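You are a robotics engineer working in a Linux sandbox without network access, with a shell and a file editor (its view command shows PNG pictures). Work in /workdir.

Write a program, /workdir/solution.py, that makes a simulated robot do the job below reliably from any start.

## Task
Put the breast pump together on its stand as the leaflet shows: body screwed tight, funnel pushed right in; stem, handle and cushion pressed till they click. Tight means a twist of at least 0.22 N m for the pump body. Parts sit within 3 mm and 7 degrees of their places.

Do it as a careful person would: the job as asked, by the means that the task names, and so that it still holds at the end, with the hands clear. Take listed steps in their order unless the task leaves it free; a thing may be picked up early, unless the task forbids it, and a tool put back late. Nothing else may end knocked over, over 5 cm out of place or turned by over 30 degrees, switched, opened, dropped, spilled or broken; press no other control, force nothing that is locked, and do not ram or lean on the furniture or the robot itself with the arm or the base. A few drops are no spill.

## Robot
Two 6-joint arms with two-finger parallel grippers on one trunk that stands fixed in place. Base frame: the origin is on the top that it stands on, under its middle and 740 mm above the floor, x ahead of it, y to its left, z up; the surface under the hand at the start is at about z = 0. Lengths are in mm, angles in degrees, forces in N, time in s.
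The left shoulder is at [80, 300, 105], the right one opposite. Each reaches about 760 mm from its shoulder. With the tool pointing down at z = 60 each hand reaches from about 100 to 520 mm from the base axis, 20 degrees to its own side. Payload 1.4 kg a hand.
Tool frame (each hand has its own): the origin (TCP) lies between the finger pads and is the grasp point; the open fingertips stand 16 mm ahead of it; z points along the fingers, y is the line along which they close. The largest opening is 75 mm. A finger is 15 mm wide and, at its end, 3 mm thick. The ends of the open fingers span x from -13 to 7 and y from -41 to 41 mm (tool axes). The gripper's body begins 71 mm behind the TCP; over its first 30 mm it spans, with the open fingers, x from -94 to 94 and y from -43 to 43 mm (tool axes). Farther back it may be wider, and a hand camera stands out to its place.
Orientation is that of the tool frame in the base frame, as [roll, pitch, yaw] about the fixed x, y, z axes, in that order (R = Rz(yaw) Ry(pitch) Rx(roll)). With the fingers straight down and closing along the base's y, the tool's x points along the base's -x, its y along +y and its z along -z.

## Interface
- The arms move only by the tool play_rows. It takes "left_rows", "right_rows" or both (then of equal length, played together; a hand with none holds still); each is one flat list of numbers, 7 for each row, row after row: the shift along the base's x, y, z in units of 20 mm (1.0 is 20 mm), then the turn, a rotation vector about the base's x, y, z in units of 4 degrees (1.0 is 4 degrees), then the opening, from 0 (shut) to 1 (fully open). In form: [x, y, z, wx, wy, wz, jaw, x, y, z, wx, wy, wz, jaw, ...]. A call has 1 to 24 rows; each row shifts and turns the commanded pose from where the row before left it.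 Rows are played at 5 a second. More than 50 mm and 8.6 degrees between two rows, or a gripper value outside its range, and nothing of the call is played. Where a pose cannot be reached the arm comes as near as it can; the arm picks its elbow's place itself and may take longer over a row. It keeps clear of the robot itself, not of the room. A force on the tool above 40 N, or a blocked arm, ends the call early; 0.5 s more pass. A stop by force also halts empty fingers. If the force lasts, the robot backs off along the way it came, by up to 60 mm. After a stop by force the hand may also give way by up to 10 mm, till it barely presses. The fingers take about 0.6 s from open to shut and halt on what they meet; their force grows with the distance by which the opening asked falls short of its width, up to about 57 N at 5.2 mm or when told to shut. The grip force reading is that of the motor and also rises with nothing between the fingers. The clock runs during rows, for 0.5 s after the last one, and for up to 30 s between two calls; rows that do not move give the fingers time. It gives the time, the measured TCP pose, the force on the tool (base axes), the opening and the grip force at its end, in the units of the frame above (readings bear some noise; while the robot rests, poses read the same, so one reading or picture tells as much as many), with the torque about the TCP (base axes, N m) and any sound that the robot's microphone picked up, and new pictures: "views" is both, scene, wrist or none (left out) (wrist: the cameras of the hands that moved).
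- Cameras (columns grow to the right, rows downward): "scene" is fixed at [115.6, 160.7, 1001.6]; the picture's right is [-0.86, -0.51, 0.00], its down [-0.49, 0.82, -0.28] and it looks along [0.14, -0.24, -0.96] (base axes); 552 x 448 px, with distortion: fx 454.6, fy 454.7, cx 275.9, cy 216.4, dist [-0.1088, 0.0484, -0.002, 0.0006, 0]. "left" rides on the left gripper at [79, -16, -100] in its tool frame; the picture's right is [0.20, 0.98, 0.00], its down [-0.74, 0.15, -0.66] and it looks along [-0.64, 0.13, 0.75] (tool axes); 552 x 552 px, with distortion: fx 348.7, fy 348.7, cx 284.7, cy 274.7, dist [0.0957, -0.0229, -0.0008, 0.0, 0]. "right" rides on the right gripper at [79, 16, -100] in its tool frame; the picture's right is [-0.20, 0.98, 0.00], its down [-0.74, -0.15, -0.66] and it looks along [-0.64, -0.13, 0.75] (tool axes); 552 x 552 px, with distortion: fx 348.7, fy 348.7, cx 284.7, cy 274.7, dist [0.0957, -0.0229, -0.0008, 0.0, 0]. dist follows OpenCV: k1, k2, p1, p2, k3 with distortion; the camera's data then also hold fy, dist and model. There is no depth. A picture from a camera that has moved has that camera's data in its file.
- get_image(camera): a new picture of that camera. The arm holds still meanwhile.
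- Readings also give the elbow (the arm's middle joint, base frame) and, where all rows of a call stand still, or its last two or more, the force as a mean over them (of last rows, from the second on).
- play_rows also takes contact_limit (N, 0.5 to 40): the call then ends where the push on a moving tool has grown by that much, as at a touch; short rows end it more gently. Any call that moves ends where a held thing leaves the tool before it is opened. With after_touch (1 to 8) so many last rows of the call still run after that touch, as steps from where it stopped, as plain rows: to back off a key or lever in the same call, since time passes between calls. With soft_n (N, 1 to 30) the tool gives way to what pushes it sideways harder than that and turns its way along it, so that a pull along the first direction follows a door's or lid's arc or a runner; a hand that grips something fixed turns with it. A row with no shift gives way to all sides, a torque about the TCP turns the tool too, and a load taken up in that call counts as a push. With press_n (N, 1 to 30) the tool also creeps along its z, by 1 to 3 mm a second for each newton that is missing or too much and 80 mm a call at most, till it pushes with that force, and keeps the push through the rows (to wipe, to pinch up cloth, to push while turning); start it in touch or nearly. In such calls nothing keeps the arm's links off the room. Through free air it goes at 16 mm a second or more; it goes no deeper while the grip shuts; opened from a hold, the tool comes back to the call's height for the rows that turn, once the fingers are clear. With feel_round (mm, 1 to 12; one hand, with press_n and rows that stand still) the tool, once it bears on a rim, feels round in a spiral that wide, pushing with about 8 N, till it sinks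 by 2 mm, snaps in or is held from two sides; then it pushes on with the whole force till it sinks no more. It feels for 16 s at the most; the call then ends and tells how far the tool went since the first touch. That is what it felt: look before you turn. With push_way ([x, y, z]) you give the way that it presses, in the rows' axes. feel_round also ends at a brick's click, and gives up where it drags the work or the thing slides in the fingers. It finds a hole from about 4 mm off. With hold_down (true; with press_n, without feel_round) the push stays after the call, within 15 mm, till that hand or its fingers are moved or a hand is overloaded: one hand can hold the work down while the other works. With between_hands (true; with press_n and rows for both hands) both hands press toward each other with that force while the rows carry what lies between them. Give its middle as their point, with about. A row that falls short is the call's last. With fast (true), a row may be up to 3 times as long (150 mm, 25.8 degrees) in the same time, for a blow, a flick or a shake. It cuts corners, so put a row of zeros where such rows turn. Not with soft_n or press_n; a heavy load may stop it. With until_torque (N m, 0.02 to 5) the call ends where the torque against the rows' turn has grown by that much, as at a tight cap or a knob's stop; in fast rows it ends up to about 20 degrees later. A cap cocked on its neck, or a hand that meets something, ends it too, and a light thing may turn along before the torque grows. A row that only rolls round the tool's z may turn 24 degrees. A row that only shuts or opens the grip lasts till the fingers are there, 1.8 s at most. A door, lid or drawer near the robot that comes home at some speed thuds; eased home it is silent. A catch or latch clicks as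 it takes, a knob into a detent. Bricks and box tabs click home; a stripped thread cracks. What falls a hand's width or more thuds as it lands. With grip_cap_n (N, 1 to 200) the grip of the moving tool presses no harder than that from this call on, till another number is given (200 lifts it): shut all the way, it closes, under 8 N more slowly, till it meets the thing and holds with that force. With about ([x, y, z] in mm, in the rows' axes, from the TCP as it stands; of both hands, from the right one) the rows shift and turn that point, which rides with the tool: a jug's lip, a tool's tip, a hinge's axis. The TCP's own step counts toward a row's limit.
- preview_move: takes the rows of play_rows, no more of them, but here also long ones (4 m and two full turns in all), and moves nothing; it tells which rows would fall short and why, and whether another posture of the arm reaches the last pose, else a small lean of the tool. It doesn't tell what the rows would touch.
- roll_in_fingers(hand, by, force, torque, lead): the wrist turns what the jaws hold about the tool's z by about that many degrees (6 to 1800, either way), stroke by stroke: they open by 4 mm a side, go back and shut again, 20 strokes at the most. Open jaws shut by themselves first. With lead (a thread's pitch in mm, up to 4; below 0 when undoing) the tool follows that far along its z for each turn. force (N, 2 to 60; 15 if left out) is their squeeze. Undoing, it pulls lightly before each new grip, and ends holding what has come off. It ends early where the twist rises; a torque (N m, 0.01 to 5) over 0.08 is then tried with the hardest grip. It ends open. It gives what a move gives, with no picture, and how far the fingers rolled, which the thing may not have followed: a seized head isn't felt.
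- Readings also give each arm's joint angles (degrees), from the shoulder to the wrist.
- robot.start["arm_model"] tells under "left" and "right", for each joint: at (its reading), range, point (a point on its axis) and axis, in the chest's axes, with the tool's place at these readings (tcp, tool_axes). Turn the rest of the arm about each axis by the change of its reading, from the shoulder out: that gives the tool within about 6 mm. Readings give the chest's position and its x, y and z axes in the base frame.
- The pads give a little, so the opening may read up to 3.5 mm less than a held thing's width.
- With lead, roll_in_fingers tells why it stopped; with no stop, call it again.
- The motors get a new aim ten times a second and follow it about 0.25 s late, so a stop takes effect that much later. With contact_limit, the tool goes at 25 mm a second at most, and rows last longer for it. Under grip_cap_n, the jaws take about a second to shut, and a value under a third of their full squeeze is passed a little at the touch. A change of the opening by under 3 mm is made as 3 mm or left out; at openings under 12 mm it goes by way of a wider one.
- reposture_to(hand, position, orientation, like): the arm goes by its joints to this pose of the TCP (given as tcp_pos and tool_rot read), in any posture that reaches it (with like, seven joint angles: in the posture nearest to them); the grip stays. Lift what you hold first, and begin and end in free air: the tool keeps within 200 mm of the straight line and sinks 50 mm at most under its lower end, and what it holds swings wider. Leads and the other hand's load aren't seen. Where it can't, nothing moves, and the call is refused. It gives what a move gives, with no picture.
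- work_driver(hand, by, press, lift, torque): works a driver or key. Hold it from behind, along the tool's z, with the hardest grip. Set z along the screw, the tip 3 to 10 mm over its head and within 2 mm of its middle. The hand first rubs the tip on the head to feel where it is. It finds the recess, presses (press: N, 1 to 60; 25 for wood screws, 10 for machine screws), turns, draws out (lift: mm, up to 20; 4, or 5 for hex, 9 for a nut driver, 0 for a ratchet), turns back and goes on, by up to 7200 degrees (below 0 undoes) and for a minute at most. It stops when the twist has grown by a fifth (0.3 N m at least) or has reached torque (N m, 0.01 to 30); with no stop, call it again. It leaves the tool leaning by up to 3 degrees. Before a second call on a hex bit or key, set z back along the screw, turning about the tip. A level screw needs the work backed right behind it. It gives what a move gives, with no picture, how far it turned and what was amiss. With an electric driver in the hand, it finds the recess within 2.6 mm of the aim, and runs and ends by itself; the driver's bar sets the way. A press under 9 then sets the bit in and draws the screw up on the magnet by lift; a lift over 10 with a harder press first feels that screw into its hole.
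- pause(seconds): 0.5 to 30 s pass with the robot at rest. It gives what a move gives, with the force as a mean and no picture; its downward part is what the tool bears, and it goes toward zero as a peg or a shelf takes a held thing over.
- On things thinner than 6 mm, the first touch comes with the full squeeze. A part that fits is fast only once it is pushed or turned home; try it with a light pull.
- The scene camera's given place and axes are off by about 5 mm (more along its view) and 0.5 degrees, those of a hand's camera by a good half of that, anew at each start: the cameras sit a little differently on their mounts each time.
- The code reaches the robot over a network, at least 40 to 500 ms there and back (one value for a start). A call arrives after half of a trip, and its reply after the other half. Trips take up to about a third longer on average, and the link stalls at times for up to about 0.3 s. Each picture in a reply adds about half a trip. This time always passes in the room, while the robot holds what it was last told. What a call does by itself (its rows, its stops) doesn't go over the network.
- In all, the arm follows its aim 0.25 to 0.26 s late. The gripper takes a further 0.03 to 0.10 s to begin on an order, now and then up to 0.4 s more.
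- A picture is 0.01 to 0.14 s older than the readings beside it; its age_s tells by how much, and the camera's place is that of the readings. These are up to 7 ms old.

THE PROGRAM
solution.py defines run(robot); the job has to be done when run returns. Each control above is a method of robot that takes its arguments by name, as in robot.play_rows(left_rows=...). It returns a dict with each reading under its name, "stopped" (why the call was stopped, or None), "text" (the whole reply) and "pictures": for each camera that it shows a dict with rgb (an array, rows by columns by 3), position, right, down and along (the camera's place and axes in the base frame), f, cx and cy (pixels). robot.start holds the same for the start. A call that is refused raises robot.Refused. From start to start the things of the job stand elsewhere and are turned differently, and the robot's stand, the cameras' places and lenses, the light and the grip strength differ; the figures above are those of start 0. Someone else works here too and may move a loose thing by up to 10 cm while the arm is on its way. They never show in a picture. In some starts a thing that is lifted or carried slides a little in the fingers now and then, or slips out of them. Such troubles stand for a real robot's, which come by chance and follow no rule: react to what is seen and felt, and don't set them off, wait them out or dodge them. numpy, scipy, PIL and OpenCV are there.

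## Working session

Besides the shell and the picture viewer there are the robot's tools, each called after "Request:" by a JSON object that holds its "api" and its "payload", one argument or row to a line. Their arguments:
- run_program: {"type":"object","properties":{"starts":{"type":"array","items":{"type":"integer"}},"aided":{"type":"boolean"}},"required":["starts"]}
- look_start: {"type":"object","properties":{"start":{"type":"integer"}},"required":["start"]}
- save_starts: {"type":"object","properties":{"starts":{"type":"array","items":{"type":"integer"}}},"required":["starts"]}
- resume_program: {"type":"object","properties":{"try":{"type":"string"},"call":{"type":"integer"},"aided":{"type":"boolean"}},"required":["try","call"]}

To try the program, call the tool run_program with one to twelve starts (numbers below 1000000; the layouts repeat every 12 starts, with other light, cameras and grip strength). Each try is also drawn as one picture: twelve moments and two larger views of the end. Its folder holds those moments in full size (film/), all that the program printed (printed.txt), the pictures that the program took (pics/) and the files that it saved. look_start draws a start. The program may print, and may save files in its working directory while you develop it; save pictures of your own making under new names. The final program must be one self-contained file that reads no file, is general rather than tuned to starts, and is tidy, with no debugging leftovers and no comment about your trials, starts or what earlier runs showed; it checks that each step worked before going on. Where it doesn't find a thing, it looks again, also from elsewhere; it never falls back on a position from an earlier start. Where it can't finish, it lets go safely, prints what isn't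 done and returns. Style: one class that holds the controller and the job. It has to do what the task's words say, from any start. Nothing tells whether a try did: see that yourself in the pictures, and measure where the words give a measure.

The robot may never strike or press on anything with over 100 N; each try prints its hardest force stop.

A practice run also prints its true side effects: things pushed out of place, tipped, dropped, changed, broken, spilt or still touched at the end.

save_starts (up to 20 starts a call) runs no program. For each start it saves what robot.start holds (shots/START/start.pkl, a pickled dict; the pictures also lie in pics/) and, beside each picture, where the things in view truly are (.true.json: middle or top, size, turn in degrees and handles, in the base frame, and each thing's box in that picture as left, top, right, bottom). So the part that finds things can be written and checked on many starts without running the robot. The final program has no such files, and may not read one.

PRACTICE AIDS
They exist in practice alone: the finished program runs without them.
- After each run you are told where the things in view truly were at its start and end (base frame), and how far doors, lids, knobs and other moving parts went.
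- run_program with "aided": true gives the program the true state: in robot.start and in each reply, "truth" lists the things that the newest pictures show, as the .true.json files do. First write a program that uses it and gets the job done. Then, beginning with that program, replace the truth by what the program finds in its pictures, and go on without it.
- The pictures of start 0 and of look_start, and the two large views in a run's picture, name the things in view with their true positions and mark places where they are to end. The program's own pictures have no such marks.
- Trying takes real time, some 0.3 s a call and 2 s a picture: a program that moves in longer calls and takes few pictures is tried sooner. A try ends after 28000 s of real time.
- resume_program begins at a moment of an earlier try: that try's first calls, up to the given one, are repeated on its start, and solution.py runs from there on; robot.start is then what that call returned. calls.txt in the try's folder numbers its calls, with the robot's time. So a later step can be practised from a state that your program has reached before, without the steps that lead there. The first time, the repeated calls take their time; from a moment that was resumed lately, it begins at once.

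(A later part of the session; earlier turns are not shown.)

```bash
cd /workdir; cat src/e_core.py
```

```text
# ---------------------------------------------------------------- the job

FIXED = union(lathe([(0, 0), (48, 0), (48, 80), (28, 110), (28, 700), (0, 700)], 8),
              *[moved(shape, shift(place * (1, 1, 0))) for place in SHOULDER.values()
                for shape in (box(-38, 38, 102, 0, 22), lathe([(0, 0), (45, 0), (45, 105), (0, 105)], 8))])
DRIFT = scatter((0.2, 0.2, 0.2, 0.5, 0.5, 0.5))
ROOM = 12.0
PAD_GIVE = 0.8
UNSEEN_HEIGHT = 115.0


class Trouble(Exception):
    """A step did not go as planned."""


class PumpJob:
    """Keeps the estimate of the scene, moves the arms and works through the leaflet's steps."""

    def __init__(self, robot):
        self.robot = robot
        self.random = np.random.default_rng(0)
        self.nodes, self.arms, self.heard = {}, {}, ''
        self.seated, self.met, self.ruled_out, self.screwed = [], set(), [], 0.0
        self.cov = np.diag(np.tile([0.6, 0.6, 0.6, 3, 3, 3, 15, 15, 15], 2) ** 2)
        for k, hand in enumerate(SIDE):
            arm = self.arms[hand] = Record(at=slice(9 * k, 9 * k + 9), error=np.zeros(9), trim=np.zeros(6), opening=FULL_GAP,
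                                           held=None)
            self.read_arm(hand, robot.start)
            arm.aim = arm.q
            self.put(hand, None, EYE, DRIFT)
            self.put(hand + ' camera', hand, camera_mount(hand), scatter((0.25, 0.25, 0.25, 3, 3, 3)))
        scene = robot.start['pictures']['scene']
        turned = Rotation.from_matrix(np.array([scene['right'], scene['down'], scene['along']]).T).as_rotvec(degrees=True)
        self.put('scene camera', None, to_pose(np.r_[turned, scene['position']]), scatter((0.5, 0.5, 0.5, 5, 5, 10)))
        for name in SHAPES:
            self.put(name, None, EYE, ON_TRAY)
            self.nodes[name].known = False
        for tray, load in TRAYS.items():
            for name, spot in load.items():
                self.put(name, tray, shift(spot), ON_TRAY)
        for hand, arm in self.arms.items():
            self.observe(hand, None, chain(hand, arm.q)[-1], np.diag([0, 0, 0, 1, 1, 1]) / 4.0 ** 2)

    # ------------------------------------------------------------ the estimate
    # Each hand, camera and thing is a node with a pose in its parent's frame. The filter's state holds
    # the errors of these poses and, for each arm, the errors of its joint readings and of its base.

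    def put(self, name, parent, local, spread):
        """Starts a node anew, with nothing known of it but this pose and covariance."""
        if name not in self.nodes:
            self.nodes[name] = Record(at=slice(len(self.cov), len(self.cov) + 6))
            self.cov = np.pad(self.cov, (0, 6))
        node = self.nodes[name]
        node.parent, node.local, node.known = parent, local, True
        self.cov[node.at] = self.cov[:, node.at] = 0
        self.cov[node.at, node.at] = spread

    def loosen(self, name, spread):
        at = self.nodes[name].at
        self.cov[at, at] += spread

    def things(self):
        return [name for name in SHAPES if all(self.nodes[n].known for n in self.lineage(name))]

    def frames(self, hand, q):
        error = self.arms[hand].error
        return shift(error[6:]) @ chain(hand, q + error[:6])

    def solve(self, hand, T):
        """The joint readings at which the tool truly has these poses."""
        error = self.arms[hand].error
        return joint_angles(hand, shift(-error[6:]) @ T @ inv(self.nodes[hand].local)) - error[:6]

    def locate(self, name):
        """A node's pose in the base frame, and how that turns and shifts with the filter's state."""
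        if name is None:
            return EYE, np.zeros((6, len(self.cov)))
        node = self.nodes[name]
        T, J = self.locate(node.parent)
        if name in SIDE:
            arm = self.arms[name]
            links = self.frames(name, arm.q)
            T, J[:, arm.at] = links[-1], np.c_[joint_axes(name, links), np.eye(6)[:, 3:]]
        T = T @ node.local
        J[:, node.at] = adjoint(T)
        return T, J

    def where(self, name):
        return self.locate(name)[0]

    def relative(self, name, reference):
        (T, J), (base, J_base) = self.locate(name), self.locate(reference)
        return inv(base) @ T, adjoint(inv(T)) @ (J - J_base)

    def observe(self, name, reference, seen, information):
        """Takes in that a node was seen at this pose in the frame of another."""
        T, J = self.relative(name, reference)
        gain = self.cov @ J.T @ np.linalg.solve(np.eye(6) + information @ J @ self.cov @ J.T, information)
        change = gain @ to_vector(inv(T) @ seen)
        self.cov -= gain @ (J @ self.cov)
        self.cov = (self.cov + self.cov.T) / 2
        for arm in self.arms.values():
            arm.error = arm.error + change[arm.at]
        for node in self.nodes.values():
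            node.local = node.local @ to_pose(change[node.at])

    def attach(self, name, parent):
        """From now on the node moves with this parent."""
        node, A = self.nodes[name], np.eye(len(self.cov))
        node.local, A[node.at] = self.relative(name, parent)
        node.parent, self.cov = parent, A @ self.cov @ A.T

    def lineage(self, name):
        return [] if name is None else [name] + self.lineage(self.nodes[name].parent)

    def riding_on(self, name):
        return [thing for thing in self.things() if name in self.lineage(thing)]

    # ------------------------------------------------------------ the arms

    def read_arm(self, hand, reply):
        arm = self.arms[hand]
        turned = Rotation.from_euler('xyz', reply[hand + '_tool_rot'], degrees=True).as_rotvec(degrees=True)
        arm.q = joint_angles(hand, to_pose(np.r_[turned, reply[hand + '_tcp_pos']]))
        arm.gap, arm.force = reply[hand + '_finger_gap'], np.array(reply[hand + '_ft_force'])
        arm.torque = np.array(reply[hand + '_wrist_torque'])

    def call(self, control, **arguments):
        reply = getattr(self.robot, control)(**arguments)
        self.heard += str(reply.get('heard', ''))
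        for hand, arm in self.arms.items() if control != 'get_image' else ():
            before = arm.q
            self.read_arm(hand, reply)
            node, kept = self.nodes[hand], np.exp(-np.abs(arm.q - before).max() / 50)
            node.local = to_pose(kept * to_vector(node.local))
            self.cov[node.at] *= kept
            self.cov[:, node.at] *= kept
            self.loosen(hand, (1 - kept ** 2) * DRIFT)
        return reply

    def play(self, paths, **options):
        """Plays a list of joint angles for each given hand, then a row at rest; tells whether they ran through."""
        ways, rows = {}, {}
        for hand, path in paths.items():
            q = [self.arms[hand].aim, *np.clip(path, JOINT_LOW, JOINT_HIGH)]
            ways[hand] = np.concatenate([q[:1]] + [self.joint_steps(hand, a, b, 40, 7.5) for a, b in zip(q, q[1:])])
        count = max(len(q) for q in ways.values())
        for hand, q in ways.items():
            arm, T = self.arms[hand], chain(hand, q[np.minimum(np.arange(count + 1), len(q) - 1)])[:, -1]
            rows[hand] = np.c_[np.diff(T[:, :3, 3], axis=0) / 20, to_vector(T[1:] @ inv(T[:-1]))[:, :3] / 4,
                               np.full(count, arm.opening / FULL_GAP)]
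            arm.aim = q[-1]
        for k in range(0, count, 24):
            reply = self.call('play_rows', **{hand + '_rows': r[k:k + 24].ravel().tolist() for hand, r in rows.items()}, **options)
            if reply['stopped'] or any('out of reach' in key for key in reply):
                for hand in paths:
                    self.arms[hand].aim, self.arms[hand].trim = self.arms[hand].q, np.zeros(6)
                for hand in paths:
                    if self.arms[hand].held and f'({hand} hand): the held thing left' in str(reply['stopped']):
                        self.lose(self.arms[hand].held)
                return False
        return True

    def lose(self, name):
        """Gives up the place of a part that has got away."""
        for arm in self.arms.values():
            arm.held = None if arm.held == name else arm.held
        self.attach(name, None)
        self.nodes[name].known = False
        self.met.add(name)
        raise Trouble(f'the {name} has got away')

    def joint_steps(self, hand, a, b, step, angle):
        """Joint angles from a, which is left out, to b, so close that the tool moves by no more than step and angle."""
        T = chain(hand, np.linspace(a, b, 9))[:, -1]
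        x = to_vector(inv(T[:-1]) @ T[1:])
        n = int(np.ceil(8 * max(norm(x[:, 3:], axis=1).max() / step, norm(x[:, :3], axis=1).max() / angle, 0.1)))
        return np.linspace(a, b, n + 1)[1:]

    def follow(self, hand, poses, **options):
        """Takes the tool through these true poses."""
        arm, q = self.arms[hand], self.solve(hand, np.array(poses))
        if leeway(q).min() < -8:
            raise Trouble(f'the {hand} arm cannot reach that far')
        return self.play({hand: q + arm.trim}, **options)

    def move(self, hand, T, step=12.0, **options):
        return self.follow(hand, between(self.where(hand), T, step, step / 2.5), **options)

    def settle(self, hand, T, tolerance=0.5):
        """Makes up for the joints' give and friction until the tool is at T."""
        arm = self.arms[hand]
        for allowed in np.linspace(tolerance, tolerance + 0.8, 7):
            miss = to_vector(inv(self.where(hand)) @ T)
            if norm(miss[3:]) < allowed and norm(miss[:3]) < 1.5 * allowed:
                return
            arm.trim = np.clip(0.4 * arm.trim + 0.6 * (arm.aim - arm.q), -2, 2)
            self.follow(hand, [T])

    def set_opening(self, hand, opening, **options):
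        self.arms[hand].opening = opening
        self.play({hand: [self.arms[hand].aim] * 3}, **options)

    # ------------------------------------------------------------ keeping clear

    def balls(self, hand, q, gap):
        """Centres, for each set of joint angles, and radii of the balls that fill an arm."""
        links = self.frames(hand, q)
        groups = [(links[..., k, :, :], np.array(balls, float)) for k, balls in LINK_BALLS.items()]
        groups.append((links[..., 6, :, :] @ self.nodes[hand].local, hand_balls(hand, gap)))
        return np.concatenate([apply(T, balls[:, :3]) for T, balls in groups], -2), np.concatenate([b[:, 3] for _, b in groups])

    def solids(self, names, view_from=EYE):
        poses = {name: view_from @ self.where(name) for name in names}
        return [(poses[name] @ frame, solid) for name in names for frame, solid in SHAPES[name].solids]

    def clearance(self, hand, q, gap=None, ignore=(), laden=False, alone=False):
        """The least room round an arm at each set of joint angles; laden counts what it holds, alone leaves out the other arm."""
        arm, other = self.arms[hand], self.arms[OTHER[hand]]
        centres, radii = self.balls(hand, q, arm.gap if gap is None else gap)
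        own = norm(centres[:, :6] - centres[:, -4, None], axis=2).min(1) - radii[0] - radii[-4]
        carried = self.riding_on(hand)
        if laden and carried:
            load = np.concatenate([apply(self.relative(name, hand)[0], SKINS[name]) for name in carried])
            centres = np.concatenate([centres, apply(self.frames(hand, q)[:, -1] @ self.nodes[hand].local, load)], 1)
            radii = np.r_[radii, np.ones(len(load))]
        centres, radii = centres[:, 2:], radii[2:]
        points = centres.reshape(-1, 3)
        obstacles = self.solids([name for name in self.things() if name not in carried and name not in ignore])
        unmapped = UNSEEN_HEIGHT * any(not self.nodes[tray].known for tray in TRAYS)
        room = np.minimum(distance(obstacles + FIXED.solids, points), points[:, 2] - unmapped)
        if not alone:
            theirs, sizes = self.balls(OTHER[hand], other.q, other.gap)
            coarse = (sizes > 10) | (np.arange(len(sizes)) % 5 == 0)
            near = np.flatnonzero((np.abs(points - theirs.mean(0)) < np.abs(theirs - theirs.mean(0)).max(0) + 110).all(1))
            room[near] = np.minimum(room[near], (cdist(points[near], theirs[coarse]) - sizes[coarse] - 10).min(1))
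        return np.minimum(own, (room.reshape(len(q), -1) - radii).min(1))

    def route(self, hand, goal):
        """Joint angles to pass through on a free way to the goal."""
        start = self.arms[hand].q
        ends = np.array([start, goal])
        tight, tips = self.clearance(hand, ends, laden=True) - 1, chain(hand, ends)[:, -1, :3, 3]

        def free(*corners):
            for a, b in zip(corners, corners[1:]):
                q = self.joint_steps(hand, a, b, 10, 4)
                wanted = (tight + 0.1 * cdist(chain(hand, q)[:, -1, :3, 3], tips)).min(1).clip(max=ROOM)
                if (leeway(q) < min(leeway(ends).min(), 2)).any() or (self.clearance(hand, q, laden=True) < wanted).any():
                    return False
            return True

        def shortened(way):
            for k in range(len(way) - 2, 0, -1):
                if free(way[k - 1], way[k + 1]):
                    del way[k]
            return way[1:]

        if free(start, goal):
            return [goal]
        trees = [[start]], [[goal]]
        for attempt in range(400):
            ours, theirs = trees[attempt % 2], trees[1 - attempt % 2]
            way = ours[0 if attempt < 8 else self.random.integers(len(ours))]
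            if attempt < 8:
                q = way[-1] + np.array([0, -1, 0, 0.3, 0, 0]) * 7 * (1 + attempt // 2)
            else:
                q = way[-1] + self.random.normal(size=(6, 6)) * self.random.uniform(4, 30)
                q = np.clip(q, JOINT_LOW + 4, JOINT_HIGH - 4)
                q = q[self.clearance(hand, q, laden=True).argmax()]
            q = np.clip(q, JOINT_LOW + 4, JOINT_HIGH - 4)
            if free(way[-1], q):
                ours.append(way + [q])
                for rest in sorted(theirs, key=lambda w: norm(w[-1] - q))[:2]:
                    if free(q, rest[-1]):
                        return shortened((ours[-1] + rest[::-1])[::1 - attempt % 2 * 2])
        raise Trouble(f'no free way for the {hand} arm')

    def travel(self, hand, T):
        """Takes the tool to T on a way that keeps clear of everything known."""
        arm, goal = self.arms[hand], self.solve(hand, T)
        if leeway(goal) < -1:
            raise Trouble(f'the {hand} arm cannot reach that far')
        corners, path = [arm.aim] + self.route(hand, goal), []
        for a, b in zip(corners, corners[1:]):
            path += [*self.joint_steps(hand, a, b, 30, 7), b]
        arm.trim = np.zeros(6)
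        if not self.play({hand: path}):
            raise Trouble(f'the {hand} arm was stopped on its way')

    def rest(self, hand, clear_of=None):
        """Folds an arm up, turned aside where the other hand has to work near it."""
        poses = shift(SHOULDER[hand]) @ rz(SIDE[hand] * np.array([15, 50, 85])) @ shift((177, 0, 125)) @ aimed(0, 25)
        T = poses[0 if clear_of is None else norm((poses[:, :3, 3] - clear_of)[:, :2], axis=1).clip(max=230).argmax()]
        if np.abs(self.arms[hand].q - self.solve(hand, T)).max() > 5:
            self.travel(hand, T)

    # ------------------------------------------------------------ measuring

    def picture(self, camera):
        view = make_view(self.call('get_image', camera=camera)['pictures'][camera])
        view.camera = camera + ' camera'
        return view

    def cover(self, view, name):
        """What may hide a thing, in the camera's frame."""
        W = inv(self.where(view.camera))
        balls = [self.balls(hand, arm.q, arm.gap) for hand, arm in self.arms.items()]
        balls = np.concatenate([np.c_[apply(W, centres), radii + 0.8] for centres, radii in balls])
        return Record(balls=balls[(balls[:, 2] > 0) & (norm(balls[:, :3], axis=1) > balls[:, 3] + 15)],
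                      solids=self.solids([thing for thing in self.things() if thing != name], W))

    def calibrate_mount(self, hand, picture):
        """Finds how a hand's camera sits from where the fingers show in its picture."""
        view, shape, bare = make_view(picture), jaws(self.arms[hand].gap), Record(balls=np.zeros((0, 4)), solids=[])
        C, J = self.relative(hand, hand + ' camera')
        fits = [refine(view, shape, C @ shift(offset), C, J @ self.cov @ J.T, bare, (14, 10, 8, 6, 4, 3, 2, 1.5))
                for offset in np.r_[np.zeros((1, 3)), 4 * np.eye(3), -4 * np.eye(3)]]
        fit = max(fits, key=lambda f: f.quality)
        if fit.quality > 0.4:
            self.observe(hand, hand + ' camera', fit.pose, softened(fit.information, scatter((0.1, 0.1, 0.1, 0.3, 0.3, 0.3))))

    def shape(self, name):
        """A thing's shape as it is now: a soft part is squashed between the fingers."""
        for hand, arm in self.arms.items():
            if arm.held == name and PARTS[name].squeeze < 200:
                across, S = self.relative(hand, name)[0][:3, 1], EYE.copy()
                S[:3, :3] -= np.outer(across, across) * np.clip(1 - (arm.gap + PAD_GIVE) / arm.width, 0, 0.5)
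                return moved(SHAPES[name], S)
        return SHAPES[name]

    def fit(self, view, name):
        """The best fit of a thing near where it is expected, or None where too little of it would show."""
        shape, cover = self.shape(name), self.cover(view, name)
        C, J = self.relative(name, view.camera)
        spread = J @ self.cov @ J.T
        line = outline(view, shape, C, cover, step=4)
        if line.shown < 0.3 or line.weight.sum() < 8:
            return None
        motion = edge_motion(view, line, C)
        blur = np.sqrt(np.percentile((motion @ spread * motion).sum(1), 90))
        poses = [C] + [T for _, T in (slide(view, shape, C, 3 * blur + 3, cover) if blur > 1.5 else ())]
        for variance, axis in zip(*map(np.transpose, np.linalg.eigh(spread[:2, :2]))):
            if variance > 7 ** 2:
                poses += [C @ to_pose(k * spread[:, :2] @ axis / np.sqrt(variance)) for k in (-2.6, -1.3, 1.3, 2.6)]
        firmness = np.linalg.inv(spread + scatter((0.5,) * 6))
        fits = [refine(view, shape, T, C, 4 * spread + scatter((1.5, 1.5, 1.5, 1, 1, 1)), cover) for T in poses]
        for fit in fits:
            miss = to_vector(inv(C) @ fit.pose)
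            fit.surprise = miss @ firmness @ miss
        return max(fits, key=lambda f: f.quality * min(1, f.shown / line.shown + 0.2) - 0.002 * min(f.surprise, 50))

    def take_in(self, view, name, fit):
        sight = inv(fit.pose)[:3, 3] - SKINS[name].mean(0)
        noise = scatter((0.4, 0.4, 0.4, 0.25, 0.25, 0.25), shift(SKINS[name].mean(0)))
        noise[3:, 3:] += np.outer(sight, sight) * (0.2 / np.ptp(SKINS[name], axis=0).mean() + 0.008) ** 2
        self.observe(name, view.camera, fit.pose, softened(fit.information, noise / fit.shown))

    def unsettle(self, name):
        """Allows for a thing having been moved, having settled or having slid in the fingers."""
        parent = self.nodes[name].parent
        if parent in SIDE:
            self.loosen(name, scatter((3, 10, 3, 4, 1, 4), self.relative(parent, name)[0]))
        elif name in self.seated:
            self.loosen(name, scatter((3, 3, 0, 0.5, 0.5, 0.5) if name in ('bottle', 'funnel') else (1, 1, 4, 0.5, 0.5, 1)))
        elif name in PARTS and parent == PARTS[name].on:
            self.loosen(name, scatter((6, 6, 4, 3, 3, 3)))
        elif name in SHAPES:
            T = self.where(name)
            self.loosen(name, scatter((1, 1, 8, 12, 12, 0.5), inv(T) @ shift(T[:3, 3])))

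    def measure(self, view, name):
        """Updates a thing from a picture: True where it was seen, False where it is missing, None where it is hidden."""
        fit, before = self.fit(view, name), self.cov.copy()
        if fit is None:
            return None
        if fit.quality < SURE_FIT or fit.surprise > 25:
            lineage = [thing for thing in self.lineage(name) if thing in SHAPES]
            for things in filter(None, (lineage[:1], lineage[1:])):
                for thing in things:
                    self.unsettle(thing)
                wider = self.fit(view, name)
                if wider and wider.surprise < 25 and wider.quality > max(SURE_FIT, fit.quality + (0.1 if fit.surprise < 25 else -0.03)):
                    fit = wider
                    break
            else:
                self.cov = before
        if fit.quality < GOOD_FIT:
            return False
        self.take_in(view, name, fit)
        return True

    def look(self, camera, *names):
        view = self.picture(camera)
        return [self.measure(view, name) for name in names]
```

```bash
cd /workdir; cat src/f_search.py
```

```text
    # ------------------------------------------------------------ finding things

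    def bare(self, view, sought):
        """Which pixels show neither an arm nor another known thing that stands up from the table."""
        W, mask = inv(self.where(view.camera)), np.ones(view.image.shape[:2], np.uint8)
        balls = self.cover(view, None).balls
        for (x, y), ball in zip(project(view, balls[:, :3]), balls):
            if norm(ball[:2]) < 1.3 * ball[2]:
                cv2.circle(mask, (int(x), int(y)), int(view.focal[0] * ball[3] / ball[2]), 0, -1)
        for name in self.things():
            points = apply(W @ self.where(name), SKINS[name])
            if name not in (sought, *TRAYS) and points[:, 2].max() > 20:
                cv2.fillConvexPoly(mask, cv2.convexHull(project(view, points[points[:, 2] > 20]).astype(np.int32)), 0)
        return mask.astype(np.float32)

    def merit(self, view, name, fit):
        """How well a fit explains the picture, by its edges and by the colour inside them."""
        if fit.shown < 0.35:
            return 0.0
        pixels, covered = silhouette(view, SHAPES[name], fit.pose, SKINS[name])
        load = self.solids([thing for thing in self.riding_on(name) if thing != name], fit.pose @ inv(self.where(name)))
        free = sample(view.bare, pixels) * ~hidden(load, np.zeros(3), 3000 * rays(view, pixels))
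        match = sample(likeness(view, name), pixels)
        inside, outside = (match[k] @ free[k] / max(free[k].sum(), 1) for k in (covered, ~covered))
        return fit.quality * min(1, inside / 0.6) * min(1, 1.2 - outside * (name in TINTS)) * min(1, 0.6 + 0.5 * fit.shown)

    def try_pose(self, view, name, parent, local, spread):
        """Fits a thing that is supposed to be at this pose."""
        plan = self.imagined()
        plan.put(name, parent, local, spread)
        C, J = plan.relative(name, view.camera)
        reaches = (8, *REACHES) if np.ptp(SKINS[name]) > 200 else REACHES
        fit = refine(view, SHAPES[name], C, C, 4 * J @ plan.cov @ J.T + scatter((1,) * 6), plan.cover(view, name), reaches)
        fit.merit, fit.guess = plan.merit(view, name, fit), (parent, local, spread)
        return fit

    def floor(self, point):
        """The tray under a point, if there is one, and the height of what a thing would rest on there."""
        for name in TRAYS:
            if name in self.things() and (np.abs(apply(inv(self.where(name)), point)[:2]) < (97, 107)).all():
                return name, TRAY_FLOOR
        return None, 0.0

    def guesses(self, view, name, attitude):
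        """Poses at which a thing in this attitude may stand, by its colour and then by its outline."""
        camera, middle, found = self.where(view.camera), apply(attitude.pose, SKINS[name].mean(0)), []
        W, cover, radius = inv(camera), self.cover(view, name), 0.3 * np.sort(np.ptp(SKINS[name], axis=0))[1]
        places = (FAR_SIDE if name == 'leaflet' else TABLE) + UP * middle[2]
        for place in coloured_spots(view, name, W, places, radius):
            span = (radius + 10) * view.focal[0] / apply(W, place)[2]
            for T in shift(place) @ rz(attitude.yaws) @ shift(-middle) @ attitude.pose:
                for score, C in slide(view, SHAPES[name], W @ T, span, cover, depths=(1.0,), keep=1):
                    ray = apply(camera @ C, SKINS[name].mean(0)) - camera[:3, 3]
                    spot = camera[:3, 3] + ray * (middle[2] - camera[2, 3]) / ray[2]
                    found.append((score, shift(spot - place + UP * (name in PARTS) * self.floor(spot)[1]) @ T))
        poses = []
        for _, T in sorted(found, key=lambda guess: -guess[0]):
            if len(poses) < 12 and sum(norm((T - other)[:3, 3]) < radius for other in poses) < 4:
                poses.append(T)
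        return poses

    def turned_by_load(self, view, name, fit):
        """The fit of a tray, turned so that what belongs on it shows in its place; None if that isn't plain."""
        load, options = [part for part in PARTS if self.nodes[part].parent == name and self.nodes[part].known], []
        parent, local, spread = fit.guess
        for angle in range(0, 360, 90):
            turned = self.try_pose(view, name, parent, local @ rz(angle), spread)
            if turned.merit > 0.7 * fit.merit:
                plan = self.imagined()
                plan.accept(view, name, turned)
                merits = [plan.try_pose(view, part, name, self.nodes[part].local, ON_TRAY).merit for part in load]
                same = name in self.met and angle_between((local @ rz(angle))[:3, 0], self.nodes[name].local[:3, 0]) < 45
                options.append((sum(max(merit - 0.3, 0) for merit in merits) + 0.5 * same * (turned.merit > 0.4), turned))
        options.sort(key=lambda option: -option[0])
        self.note('load', name, [int(o[0]*100) for o in options][:2])
        return options[0][1] if options and options[0][0] > 0.2 + sum(option[0] for option in options[1:2]) else None

    def accept(self, view, name, fit):
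        self.put(name, *fit.guess)
        self.take_in(view, name, fit)
        tray = self.floor(self.where(name)[:3, 3])[0]
        if name in PARTS and tray:
            self.attach(name, tray)

    def candidates(self, view, name):
        """Lists of fits for a thing, the likelier ones first."""
        node = self.nodes[name]
        fits = [self.try_pose(view, name, node.parent, node.local, ON_TRAY)] if name in self.met else []
        yield [fit for fit in fits if fit.merit > 0.62]
        for attitudes in ATTITUDES[name]:
            for attitude in attitudes:
                for T in self.guesses(view, name, attitude):
                    T = T @ rz(heading(node.local[:3, 0]) * (name == 'stand'))
                    fits.append(self.try_pose(view, name, None, T, scatter(attitude.spread, inv(T) @ shift(T[:3, 3]))))
                    fits[-1].merit *= attitude.odds
            yield fits
            fits = []

    def find(self, view, name):
        """The fit of a thing anywhere in a picture, but for the places that a closer look has ruled out; None if there is none."""
        white_balance(view, apply(inv(self.where(view.camera)), TABLE[np.abs(TABLE[:, 1]) < 450]))
        view.bare = self.bare(view, name)
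        barred = [point for thing, point in self.ruled_out if thing == name and view.camera == 'scene camera']
        for fits in self.candidates(view, name):
            self.note_find(view, name, fits)
            for fit in sorted(fits, key=lambda f: -f.merit):
                point = apply(self.where(view.camera) @ fit.pose, SKINS[name].mean(0))
                if fit.merit > LEAST_MERIT.get(name, 0.48) and all(norm(point - other) > 25 for other in barred):
                    barred.append(point)
                    fit = self.turned_by_load(view, name, fit) if name in TRAYS else fit
                    if fit:
                        return fit
        return None

    def examine(self, hand, name):
        """Takes a close look at a loose part; one that was found from afar may turn out to rest in another attitude."""
        if self.go_to_see(hand, self.middle(name), 200):
            view = self.picture(hand)
            fit = self.find(view, name) if name in self.met else None
            if fit and norm(apply(self.where(view.camera) @ fit.pose, SKINS[name].mean(0)) - self.middle(name)) < 30:
                self.accept(view, name, fit)
            elif self.measure(view, name) is False:
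                self.miss(name)

    def missing(self):
        return [name for name in ('leaflet', 'blue tray', 'grey tray', 'stand', *PARTS) if not self.nodes[name].known]

    def search(self, view):
        for name in ('stand', *TRAYS):
            if name in self.things():
                self.measure(view, name)
        for name in self.missing():
            fit = self.find(view, name) if all(self.nodes[thing].known for thing in self.lineage(name)[1:]) else None
            if fit:
                self.accept(view, name, fit)
                self.met.add(name)

    def survey(self):
        """Searches for what is missing from one place after another."""
        last_seen = [self.middle(name) * (1, 1, 0) for name in self.missing() if name in self.met]
        for point in [*last_seen[:2], *LOOKOUTS]:
            if not self.missing():
                break
            for hand in sorted(SIDE, key=lambda h: norm(SHOULDER[h] - point) + 200 * bool(self.arms[h].held)):
                self.rest(OTHER[hand], point)
                if self.go_to_see(hand, point, 340):
                    for camera in (hand, 'scene'):
                        if self.missing():
                            self.search(self.picture(camera))
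                    break
        lacking = [name for name in self.missing() if name != 'leaflet']
        if lacking:
            raise Trouble(f'the {lacking[0]} is nowhere to be seen')

    def miss(self, name):
        """Gives up the place of a thing that does not show there, and of what it stands on."""
        things = [thing for thing in self.lineage(name) if thing in SHAPES]
        self.ruled_out += [(name, self.middle(name))] * (name not in self.seated)
        self.met.update(things)
        for thing in things:
            self.nodes[thing].known = thing in self.seated
        raise Trouble(f'the {name} is not where it was')

    def glance(self):
        """Checks with the fixed camera that nothing big has been moved, and searches for whatever is missing."""
        view = self.picture('scene')
        for name in ('stand', *TRAYS):
            fit = self.fit(view, name) if name in self.things() else None
            if fit and fit.shown > 0.5 and fit.quality < 0.33:
                self.nodes[name].known = False
        if set(self.missing()) - {'leaflet'}:
            self.search(view)
            self.survey()
```

```bash
cd /workdir; cat src/g_job.py
```

```text
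    # ------------------------------------------------------------ gripping

    def viewpoint(self, hand, point, reach, apart_from=None):
        """A free tool pose from which the hand's camera sees a point from about this far, below the fingers."""
        bearing = heading(point - SHOULDER[hand])
        swing, tilt, far = (g.ravel() for g in np.meshgrid(np.arange(-75, 76, 15), np.arange(0, 71, 10), (1, 1.2, 1.5)))
        sight = unit(np.array([0, -0.36, 1]))
        T = shift(point) @ aimed(bearing + swing, tilt) @ shift(-apply(camera_mount(hand), np.outer(far * reach, sight)))
        q = self.solve(hand, T)
        cost = np.abs(swing) / 90 + np.abs(tilt - 25) / 40 + 3 * far
        eyes = apply(T, camera_mount(hand)[:3, 3])
        if apart_from is not None:
            cost += np.abs(angle_between(eyes - point, apart_from - point) - 90) / 25
        centres, radii = self.balls(OTHER[hand], self.arms[OTHER[hand]].q, self.arms[OTHER[hand]].gap)
        cost += 2 * hidden_by_balls(np.c_[centres, radii + 5][radii > 5], point, eyes).any(1)
        cost += 2 * hidden(self.solids([n for n in self.things() if distance(self.solids([n]), point[None])[0] > 25]), point, eyes)
        fine = np.flatnonzero(leeway(q) > 4)
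        fine = fine[self.clearance(hand, q[fine], FULL_GAP, laden=True) > 20] if len(fine) else fine
        return T[fine[cost[fine].argmin()]] if len(fine) else None

    def middle(self, name):
        return apply(self.where(name), SKINS[name].mean(0))

    def nearest_hand(self, point):
        return min(SIDE, key=lambda hand: norm(SHOULDER[hand] - point))

    def go_to_see(self, hand, point, reach, apart_from=None):
        """Takes a hand's camera to where it sees a point; tells whether there is such a place."""
        T, arm = self.viewpoint(hand, point, reach, apart_from), self.arms[hand]
        if T is not None:
            arm.opening = arm.opening if arm.held else FULL_GAP
            self.travel(hand, T)
        return T is not None

    def inspect(self, hand, *names, reach=200):
        """Measures these things from where a hand's camera sees the last of them."""
        return self.look(hand, *names) if self.go_to_see(hand, self.middle(names[-1]), reach) else [None] * len(names)

    def rate_grips(self, hand, name, part_poses, grips, way_out, wanted=True, force=0 * UP, alone=True):
        """Cost of holding a part at these poses with these grips, pushing with a force, and of the way out; inf if impossible."""
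        tools = part_poses @ grips.pose
        shape, tools = tools.shape[:-2], tools.reshape(-1, 4, 4)
        opening = np.broadcast_to(grips.opening, shape).ravel()
        q = self.solve(hand, shift(np.multiply.outer((0, 0.5, 1), way_out[None])) @ tools)
        left = np.minimum(leeway(q).min(0), leeway(q[0] + joint_give(hand, q[0], force)))
        cost = np.where((left > 3) & np.broadcast_to(wanted, shape).ravel(), 3 / np.maximum(left, 1), np.inf)
        for gap in np.unique(opening):
            k = np.flatnonzero(np.isfinite(cost) & (opening == gap))
            if len(k):
                room = self.clearance(hand, q[:, k].reshape(-1, 6), gap, [name], alone=alone).reshape(3, -1).min(0)
                cost[k] += np.where(room > 0.5, 1.5 / np.maximum(room, 0.5), np.inf)
        return (cost + np.nan_to_num(np.abs(q[0, :, 4] - 90) / 90 + np.abs(q[0, :, 5]) / 200)).reshape(shape)

    def cheapest(self, hand, grips, cost):
        k = np.unravel_index(cost.argmin(), cost.shape)
        return Record(cost=cost[k], hand=hand, pose=grips.pose[k], width=grips.width[k[0], 0], opening=grips.opening[k[0], 0])

    def seat(self, name):
        return self.where(PARTS[name].on) @ PARTS[name].seat

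    def rate_taking(self, hand, name):
        grips = GRIPS[name]
        return grips.cost + self.rate_grips(hand, name, self.where(name), grips, UP * (PARTS[name].lift + 15), np.isfinite(grips.cost))

    def rate_giving(self, hand, name, grips, spins=0, wanted=True):
        part, seat = PARTS[name], self.seat(name)
        return self.rate_grips(hand, name, seat @ rz(spins), grips, seat[:3, 2] * (part.depth + 15), wanted, -part.push * seat[:3, 2])

    def choose_grip(self, name, taking=None):
        """The hand and grip that suit both taking a part up and putting it in its place."""
        options = []
        for hand in SIDE:
            take = taking[hand] if taking else self.rate_taking(hand, name)
            wanted = np.isfinite(take) if PARTS[name].keyed else np.isfinite(take).any(1)[:, None]
            give = self.rate_giving(hand, name, GRIPS[name], wanted=wanted)
            options.append(self.cheapest(hand, GRIPS[name], take + (give if PARTS[name].keyed else give.min(1, keepdims=True))))
        return min(options, key=lambda option: option.cost)

    def grasp(self, name, grip, height):
        """Comes down on a thing from this height, watching it, and closes the fingers on it."""
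        hand, arm = grip.hand, self.arms[grip.hand]
        if not np.isfinite(grip.cost):
            raise Trouble(f'there is no way to grip the {name}')
        arm.opening = grip.opening
        self.travel(hand, rise(height) @ self.where(name) @ grip.pose)
        seen = self.look(hand, name)
        if seen == [False] and not (name in self.seated and any(self.look(hand, *self.lineage(name)[1:3]))):
            self.miss(name)
        self.settle(hand, rise(height) @ self.where(name) @ grip.pose, 1.5)
        self.move(hand, rise(3) @ self.where(name) @ grip.pose)
        if not any(seen + self.look(hand, name)) and name not in self.seated:
            self.miss(name)
        self.settle(hand, self.where(name) @ grip.pose, 0.6)
        self.set_opening(hand, PARTS[name].shut, grip_cap_n=PARTS[name].squeeze)
        if not (0.5 * grip.width if PARTS[name].squeeze < 200 else grip.width - 4.5) < arm.gap < grip.width + 3:
            raise Trouble(f'the fingers missed the {name}')

    def pick(self, name):
        """Takes a part up; gives the hand that holds it."""
        part, grip = PARTS[name], self.choose_grip(name)
        hand = grip.hand if np.isfinite(grip.cost) else self.nearest_hand(self.middle(name))
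        self.rest(OTHER[hand], self.middle(name))
        self.examine(hand, name)
        grip = self.choose_grip(name)
        hand, arm = grip.hand, self.arms[grip.hand]
        self.rest(OTHER[hand], self.middle(name))
        self.grasp(name, grip, part.lift + 15)
        self.attach(name, hand)
        arm.held, arm.width = name, grip.width
        self.loosen(name, scatter((2, 3, 2, 0.7, 1.5, 0.7), grip.pose))
        self.centre_in_fingers(hand, name)
        self.move(hand, rise(part.lift + 15) @ self.where(hand), 3 if part.shut else 8)
        self.check_held(hand)
        if self.look(hand, name) == [False] and part.shut:
            self.lose(name)
        return hand

    def check_held(self, hand):
        if self.arms[hand].gap < 0.35 * self.arms[hand].width:
            self.lose(self.arms[hand].held)

    def centre_in_fingers(self, hand, name):
        """Takes in that the closed fingers hold a round part with its axis midway between them."""
        G = self.relative(name, hand)[0]
        pad = inv(G) @ shift((0, 0, 8))
        axis = unit(G[:3, 2] * (1, 0, 1))
        straight = G @ to_pose(np.r_[G[:3, :3].T @ np.cross(G[:3, 2], axis) * np.degrees(1), 0, 0, 0])
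        straight = shift((0, -apply(straight, UP * pad[2, 3])[1], 0)) @ straight
        frame = rise(pad[2, 3]) @ rz(heading(pad[:3, 1]) - 90)
        self.observe(name, hand, straight, np.linalg.inv(scatter((1.5, 1e3, 1e3, 1e3, 0.4, 1e3), frame)))

    def let_go(self, hand, onto, way_out):
        """Opens the hand and draws it back; the part is then taken to rest on the given thing."""
        arm = self.arms[hand]
        name, arm.held = arm.held, None
        self.attach(name, onto)
        self.loosen(name, scatter((3, 3, 1, 3, 3, 3) if name == 'cushion' else (1.5, 1.5, 1, 0.7, 0.7, 1.5)))
        self.set_opening(hand, min(FULL_GAP, arm.width + 18))
        self.move(hand, shift(way_out) @ self.where(hand), 8)
        if 'thud' in self.heard:
            self.lose(name)

    # ------------------------------------------------------------ putting in

    def tool_for(self, hand, name, aim, height):
        """The tool's pose when the held part is this far short of its place, which aim turns and shifts."""
        return self.seat(name) @ aim @ rise(height) @ inv(self.relative(name, hand)[0])

    def offset(self, name):
        """How far a part is from its place: across, along its axis, and in tilt."""
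        T = inv(self.seat(name)) @ self.where(name)
        middle = apply(T, UP * SKINS[name][:, 2].mean()) - UP * SKINS[name][:, 2].mean()
        return norm(middle[:2]), middle[2], angle_between(T[:3, 2], UP)

    def watch(self, cameras, name):
        """Measures a held part and what it goes on with these cameras."""
        names = dict.fromkeys(self.lineage(PARTS[name].on)[1::-1] + self.seated[-1:] + [name])
        seen = np.array([self.look(camera, *names) for camera in cameras], bool).any(0)
        return seen[:-1].any(), seen[-1]

    def peek(self, hand, name):
        """Looks from one side past the held part, which hides its place."""
        poses = rise(20) @ self.where(hand) @ shift([(0, -70, 0), (0, 70, 0)])
        poses = poses[leeway(self.solve(hand, poses)) > 2]
        room = self.clearance(hand, self.solve(hand, poses), laden=True) if len(poses) else [0]
        if max(room) > ROOM:
            self.travel(hand, poses[np.argmax(room)])
            self.watch([hand], name)

    def insert(self, hand, name):
        """Brings the held part before its place, lines it up by both hands' cameras and slides it in; gives the aim."""
        part, helper = PARTS[name], OTHER[hand]
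        spins = np.arange(0, 1 if part.keyed else 360, 5)
        held = Record(pose=inv(self.relative(name, hand)[0]), opening=min(FULL_GAP, self.arms[hand].width + 18))
        cost = self.rate_giving(hand, name, held, spins)
        if not np.isfinite(cost.min()):
            raise Trouble(f'the {name} cannot be brought to its place in this grip')
        aim, cameras = rz(spins[cost.argmin()]), [hand]
        self.travel(hand, self.tool_for(hand, name, aim, part.depth + 15))
        self.check_held(hand)
        if not self.watch(cameras, name)[0]:
            self.peek(hand, name)
            self.travel(hand, self.tool_for(hand, name, aim, part.depth + 15))
        point = (2 * apply(self.seat(name), UP * (part.depth + 5)) + self.middle(part.on)) / 3
        if self.go_to_see(helper, point, 215, self.where(hand + ' camera')[:3, 3]):
            self.watch([helper], name)
            cameras.append(helper)
        for nudge in NUDGES:
            self.move(hand, self.tool_for(hand, name, aim, part.depth + 6))
            self.settle(hand, self.tool_for(hand, name, aim, part.depth + 4))
            place_seen, part_seen = self.watch(cameras, name)
            if not place_seen:
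                self.miss(part.on)
            if not part_seen:
                raise Trouble(f'the {name} does not show in the fingers')
            self.settle(hand, self.tool_for(hand, name, aim @ nudge, part.depth + 2))
            if self.slide_in(hand, name, aim @ nudge, cameras):
                return aim
        raise Trouble(f'the {name} does not go in')

    def slide_in(self, hand, name, aim, cameras):
        """Tells whether the part went in; it backs out again where it did not."""
        part, start = PARTS[name], self.where(hand)
        height = part.depth + 2
        for goal in [part.depth - 8] * (part.depth - part.short > 15) + [part.short]:
            done = self.follow(hand, self.tool_for(hand, name, aim, np.linspace(height, goal, int((height - goal) / 2) + 2)[1:]))
            self.check_held(hand)
            if height > part.depth:
                self.jostle()
                self.watch(cameras, name)
            height = goal
            self.rec_in(hand, name, goal)
            if not done or self.offset(name)[1] > goal + 3:
                self.move(hand, start, 4)
                self.jostle()
                return False
        return True

    def jostle(self, times=1):
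        """Allows for the bottle having rocked in the stand, and the stand having crept."""
        self.loosen('stand', times * scatter((0, 0, 0, 0.7, 0.7, 0)))
        if 'bottle' in self.seated:
            self.loosen('bottle', times * scatter((1, 1, 0, 0.4, 0.4, 0)))

    # ------------------------------------------------------------ pressing

    def bearing(self, hand, T, way, force):
        """Joint aims at which the tool stays on the line through T along way and pushes along it."""
        q = self.solve(hand, shift((self.where(hand) - T)[:3, 3] @ way * way) @ T)
        return q + self.arms[hand].trim + joint_give(hand, q, force * way)

    def press(self, hand, T, way, forces, holder=None):
        """Pushes harder and harder till something clicks, while the holder pushes back; gives the last force."""
        held_at = self.where(holder) if holder else None
        for force in forces:
            paths = {hand: [self.bearing(hand, T, way, force)] * 2}
            if holder:
                q = self.solve(holder, shift(0.3 * force * brace(way)) @ held_at)
                paths[holder] = [q + self.arms[holder].trim + joint_give(holder, q, force * brace(way))] * 2
            done = not self.play(paths)
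            self.rec(hand, T, force, holder, held_at)
            if done or self.heard or norm(self.arms[hand].force) > 27:
                break
        return force

    def ease_off(self, poses):
        """Takes the load off these hands, which end at the given poses."""
        for _ in range(2):
            if self.play({hand: np.linspace(self.arms[hand].aim, self.solve(hand, T) + self.arms[hand].trim, 5)[1:]
                          for hand, T in poses.items()}):
                break

    def choose_hold(self, hand, way):
        """The best grip on the handle's cap for holding the pump against a push this way."""
        grips, T, force = GRIPS['handle'], self.where('handle'), 26 * brace(way)
        askew = angle_between((T @ grips.pose)[..., :3, 2], force)
        cost = self.rate_grips(hand, 'handle', T, grips, 30 * UP, np.isfinite(grips.cost) & (askew < 80), force, alone=False)
        return self.cheapest(hand, grips, cost + (askew / 30) ** 2)

    def press_home(self, hand, way, ahead=0.0):
        """Goes ahead and presses, and where that is sideways holds the pump with the other hand; tells whether it clicked."""
        holder = OTHER[hand] if way[2] > -0.9 else None
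        if holder:
            self.grasp('handle', self.choose_hold(holder, way), 30)
        if ahead > 1:
            self.move(hand, shift(ahead * way) @ self.where(hand), 2)
        poses = {h: self.where(h) for h in (hand, holder) if h}
        self.press(hand, poses[hand], way, FORCES, holder)
        self.ease_off(poses)
        self.jostle()
        return 'snap' in self.heard

    def draw_back(self, hand, way, opening=FULL_GAP):
        self.set_opening(hand, opening, grip_cap_n=200)
        self.move(hand, shift(way) @ self.where(hand))

    def choose_poke(self):
        seat, options = self.seat('cushion'), []
        for hand in SIDE:
            cost = POKE.cost + self.rate_grips(hand, 'cushion', seat, POKE, 25 * seat[:3, 2], force=-26 * seat[:3, 2])
            options.append(self.cheapest(hand, POKE, cost))
        return min(options, key=lambda option: option.cost + norm(self.where(option.hand)[:3, 3] - seat[:3, 3]) / 100)

    def poke(self, name):
        """Presses the cushion home with the fingertips inside it; tells whether it clicked."""
        axis, grip = self.seat(name)[:3, 2], self.choose_poke()
        if not np.isfinite(grip.cost):
            raise Trouble(f'the {name} cannot be pressed')
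        hand = grip.hand
        self.set_opening(hand, grip.opening, grip_cap_n=200)
        self.travel(hand, self.seat(name) @ rise(25) @ grip.pose)
        self.look(hand, PARTS[name].on, name)
        self.move(hand, self.seat(name) @ rise(5) @ grip.pose, 6)
        self.settle(hand, self.seat(name) @ rise(3) @ grip.pose, 0.8)
        clicked = self.press_home(hand, -axis)
        self.draw_back(hand, 25 * axis, grip.opening - 8)
        self.draw_back(OTHER[hand], 30 * UP)
        if 'thud' in self.heard:
            self.lose(name)
        return clicked

    # ------------------------------------------------------------ screwing

    def imagined(self):
        """A copy of the estimate to plan with."""
        plan = copy(self)
        plan.nodes, plan.arms, plan.cov = deepcopy(self.nodes), deepcopy(self.arms), self.cov.copy()
        return plan

    def best_stroke(self, hand, wanted, force, alone=True):
        """The grip on the body from which a hand can turn it best by the wanted angle, and how far."""
        grips, way = GRIPS['body'], int(np.sign(wanted))
        cost = self.rate_grips(hand, 'body', self.where('body'), grips, UP * 20, force=-force * UP, alone=alone)
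        reach = np.cumprod([np.roll(np.isfinite(cost), -way * k, 1) for k in range(20)], 0).sum(0) * 10 - 10
        reach = np.minimum(reach, abs(wanted))
        halfway = np.take_along_axis(cost, (np.arange(len(SPINS)) + way * (reach // 20).astype(int)) % len(SPINS), 1)
        cost = np.where(reach < min(abs(wanted), TWIST), np.inf, cost + grips.cost + halfway + (abs(wanted) - reach) / 7)
        cost = cost + norm(self.where(hand)[:3, 3] - self.middle('body')) / 100
        grip = self.cheapest(hand, grips, cost)
        grip.angle = way * reach.flat[cost.argmin()]
        return grip

    def stroke(self, wanted, force=0):
        """Turns the body once by up to the wanted angle, bearing down on it; gives the angle."""
        grip = min((self.best_stroke(hand, wanted, force) for hand in SIDE), key=lambda option: option.cost)
        hand = grip.hand
        self.rest(OTHER[hand])
        self.grasp('body', grip, 20)
        T = self.where(hand)
        poses = spun(T, np.linspace(0, grip.angle, int(abs(grip.angle) // 5) + 2), self.where('body'))
        if force:
            self.play({hand: [self.bearing(hand, T, -UP, force)] * 2})
        self.play({hand: [self.bearing(hand, rise(-0.2 * force) @ P, -UP, force) for P in poses]})
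        self.rec(hand, poses[-1], force)
        if force:
            self.ease_off({hand: poses[-1]})
        return self.end_stroke(hand, T)

    def end_stroke(self, hand, T):
        """Takes in how far the hand has turned the body since it was at T, and lets go; gives that angle."""
        node, turned = self.nodes['body'], to_vector(self.where(hand) @ inv(T))[2]
        node.local = node.local @ rz(turned) @ rise(max(min(turned / 120, 0), min(-self.offset('body')[1], 0)))
        self.loosen('body', scatter((0.3, 0.3, 4, 0.2, 0.2, 0.7)))
        self.jostle(2)
        self.draw_back(hand, 20 * UP)
        return turned

    def choose_twist(self):
        """The grips for holding the bottle with one hand and twisting the body with the other."""
        pairs = []
        for holder in SIDE:
            plan, cost = self.imagined(), SIDE_HOLD.cost
            for _ in range(2):
                cost = cost + plan.rate_grips(holder, 'bottle', self.where('bottle'), SIDE_HOLD, 12 * UP, np.isfinite(cost)) / 2
                plan.nodes['body'].local = plan.nodes['body'].local @ rz(-TWIST)
            plan = self.imagined()
            for _ in range(12):
                hold = self.cheapest(holder, SIDE_HOLD, cost)
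                if np.isfinite(hold.cost):
                    cost[:, cost.min(0).argmin()] = np.inf
                    plan.arms[holder].q, plan.arms[holder].gap = self.solve(holder, self.where('bottle') @ hold.pose), hold.width
                    pairs.append((hold, plan.best_stroke(OTHER[holder], -TWIST, 0, alone=False)))
        return min(pairs, key=lambda pair: pair[0].cost + pair[1].cost, default=(hold, hold))

    def tighten(self):
        """Twists the body while the other hand holds the bottle; tells whether it has become tight."""
        hold, grip = self.choose_twist()
        self.note('TWIST', hold.hand, hold.cost, grip.cost)
        if not np.isfinite(hold.cost + grip.cost):
            return False
        hand, arm, holder = grip.hand, self.arms[grip.hand], self.arms[hold.hand]
        self.rest(hand)
        self.grasp('bottle', hold, 12)
        self.grasp('body', grip, 20)
        T, axis, before = self.where(hand), self.where('body'), arm.torque[2] - holder.torque[2]
        H = self.where(hold.hand)
        for angle in np.arange(1, TWIST, 1.0):
            self.follow(hand, [spun(T, -angle, axis)])
            twist = (arm.torque[2] - holder.torque[2] - before) / 2
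            self.note('twist', angle, arm.torque, holder.torque, round(twist, 2), arm.force, holder.force, to_vector(inv(T) @ self.where(hand)), to_vector(inv(H) @ self.where(hold.hand)))
            if twist > TIGHT:
                break
        self.end_stroke(hand, T)
        self.draw_back(hold.hand, 12 * UP)
        return twist > TIGHT

    def screw(self):
        """Runs the body down its thread, then tightens it."""
        for _ in range(20):
            down = self.screwed > THREAD
            if down and self.tighten():
                return self.straighten()
            self.screwed -= self.stroke(-70 if down else -150, PARTS['body'].push)
        raise Trouble('the body does not get tight')

    def straighten(self):
        """Looks at the pump, and stands it upright where the bottle leans in the stand."""
        for _ in range(3):
            hand = self.nearest_hand(self.middle('body'))
            self.rest(OTHER[hand])
            self.jostle()
            if not any(self.inspect(hand, 'body', 'stand', 'bottle', reach=260)):
                self.miss('bottle')
            if self.offset('bottle')[2] < 2:
                return
            name = 'handle' if 'handle' in self.seated else 'body'
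            grips = GRIPS[name]
            grip = min((self.cheapest(h, grips, self.rate_taking(h, name)) for h in SIDE), key=lambda option: option.cost)
            self.rest(OTHER[grip.hand])
            self.grasp(name, grip, 30)
            bottle = self.nodes['bottle']
            upright = PARTS['bottle'].seat @ rz(heading(bottle.local[:3, 0]))
            T = self.where('stand') @ upright @ inv(self.where('bottle')) @ self.where(grip.hand)
            self.move(grip.hand, T, 3)
            self.heard = ''
            self.press(grip.hand, T, -UP, [6])
            self.ease_off({grip.hand: T})
            bottle.local = upright
            self.draw_back(grip.hand, 30 * UP)
        raise Trouble('the bottle leans in the stand')

    def rate_turn(self, angle, taking):
        """What the steps that are left would cost with the body turned by this angle."""
        plan, cost = self.imagined(), abs(angle) / 400
        plan.nodes['body'].local = plan.nodes['body'].local @ rz(angle)
        for name in ('handle', 'funnel', 'cushion'):
            grip = plan.choose_grip(name, taking[name])
            cost += grip.cost
            if not np.isfinite(cost):
                break
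            plan.nodes[name].parent, plan.nodes[name].local = PARTS[name].on, PARTS[name].seat
            if name == 'funnel':
                spin = SPINS[plan.rate_giving(grip.hand, name, grip, SPINS).argmin()]
                cost += plan.rate_hold(grip.hand, plan.seat(name) @ rz(spin) @ grip.pose)
        else:
            grip = plan.choose_poke()
            cost += grip.cost + (plan.rate_hold(grip.hand, plan.seat('cushion') @ grip.pose) if np.isfinite(grip.cost) else 0)
        return cost

    def rate_hold(self, hand, T):
        self.arms[hand].q = self.solve(hand, T)
        return self.choose_hold(OTHER[hand], -self.seat('funnel')[:3, 2]).cost

    def turn_pump(self):
        """Turns the pump in its stand so that one hand can push into the port while the other holds against it."""
        taking = {name: {hand: self.rate_taking(hand, name) for hand in SIDE} for name in ('handle', 'funnel', 'cushion')}
        hand = min(SIDE, key=lambda h: taking['funnel'][h].min())
        goals = heading(self.middle('body') - SHOULDER[hand]) + np.arange(-70, 71, 10)
        costs = np.array([self.rate_turn(wrap(goal - heading(self.where('body')[:3, 0])), taking) for goal in goals])
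        if not np.isfinite(costs.min()):
            raise Trouble('no turn of the pump lets the hands reach the port')
        goal = goals[np.convolve(np.pad(costs.clip(max=costs.min() + 8), 1, 'edge'), (1, 2, 1), 'valid').argmin()]
        self.note_turn(goals, costs, goal)
        for _ in range(6):
            angle = wrap(goal - heading(self.where('body')[:3, 0]))
            if abs(angle) < 5:
                return self.straighten()
            self.stroke(angle)
            self.look(min(SIDE, key=lambda h: norm(self.where(h)[:3, 3] - self.middle('body'))), 'body')
        raise Trouble('the pump does not turn')

    # ------------------------------------------------------------ the leaflet's steps

    def mount(self, name):
        """Takes a part, puts it in its place, presses it home where it needs that, and checks it."""
        part = PARTS[name]
        hand = self.nodes[name].parent if self.nodes[name].parent in SIDE else self.pick(name)
        self.heard = ''
        self.insert(hand, name)
        axis, fast = self.seat(name)[:3, 2], True
        if part.push > 10:
            fast = self.press_home(hand, -axis, part.short - 1.5) or name == 'funnel'
        self.let_go(hand, part.on, axis * (part.lift + 10))
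        if name == 'funnel':
            self.draw_back(OTHER[hand], 30 * UP)
        if name == 'cushion':
            fast = self.poke(name)
            self.nodes[name].local = part.seat
        if not fast:
            raise Trouble(f'the {name} did not click')
        self.check_place(hand, name)
        self.seated.append(name)

    def check_place(self, hand, name):
        """Makes sure that a part sits in its place, looking from elsewhere where it does not seem to."""
        node, part = self.nodes[name], PARTS[name]
        resting = part.short if name == 'body' else 0
        slack = 4 if 'snap' in self.heard else 2 if part.push else 0
        self.loosen(name, scatter((1.5, 1.5, 0, 0.7, 0.7, 1.5)))
        for look in (partial(self.look, hand), partial(self.inspect, hand), partial(self.inspect, OTHER[hand])):
            seen = look(part.on, name)[1]
            across, along, tilt = self.offset(name)
            self.note_place(name, seen, across, along, tilt)
            if seen and across < 3.5 + slack and along < 3 + slack + resting and tilt < 7 + slack:
                seat = part.seat @ rise(resting)
                return self.observe(name, part.on, seat @ rz(heading((inv(seat) @ node.local)[:3, 0])), np.diag([1, 1, 0, 3, 3, 2]))
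            self.unsettle(name)
        if not seen and look(name) == [False]:
            self.lose(name)
        raise Trouble(f'the {name} is not in its place')

    def free_hands(self):
        """Frees the hands of all but a part that is well held, and draws them back from what is near."""
        for hand, arm in self.arms.items():
            if not arm.held:
                self.set_opening(hand, FULL_GAP, grip_cap_n=200)
            T = self.where(hand)
            ways = shift(30 * unit(UP - np.multiply.outer((0, 1, 3), T[:3, 2]))) @ T
            ways = ways[leeway(self.solve(hand, ways)) > 1]
            if len(ways) and self.clearance(hand, arm.q[None], laden=True)[0] < 15:
                self.move(hand, ways[self.clearance(hand, self.solve(hand, ways), laden=True).argmax()], 6)

    def attempt(self, step, *arguments):
        """Does a step, starting it over where it goes wrong."""
        for failures in range(TRIES):
            try:
                if failures:
                    self.free_hands()
                self.glance()
                return step(*arguments)
            except Trouble as trouble:
                self.note_trouble(trouble)
                if failures == TRIES - 1:
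                    raise

    def run(self):
        steps = [(f'{name} in place', self.mount, name) for name in PARTS] + [('pump upright', self.straighten)]
        steps[3:3] = [('body tight', self.screw), ('port turned to the hands', self.turn_pump)]
        try:
            for hand in SIDE:
                self.calibrate_mount(hand, self.robot.start['pictures'][hand])
            while steps:
                self.attempt(*steps[0][1:])
                self.note_step(steps.pop(0)[0])
        except (Trouble, self.robot.Refused) as trouble:
            print(f'Stopped, since {trouble}. Not done:', ', '.join(step[0] for step in steps))
        for hand in SIDE:
            self.rest(hand)


def run(robot):
    PumpJob(robot).run()
```

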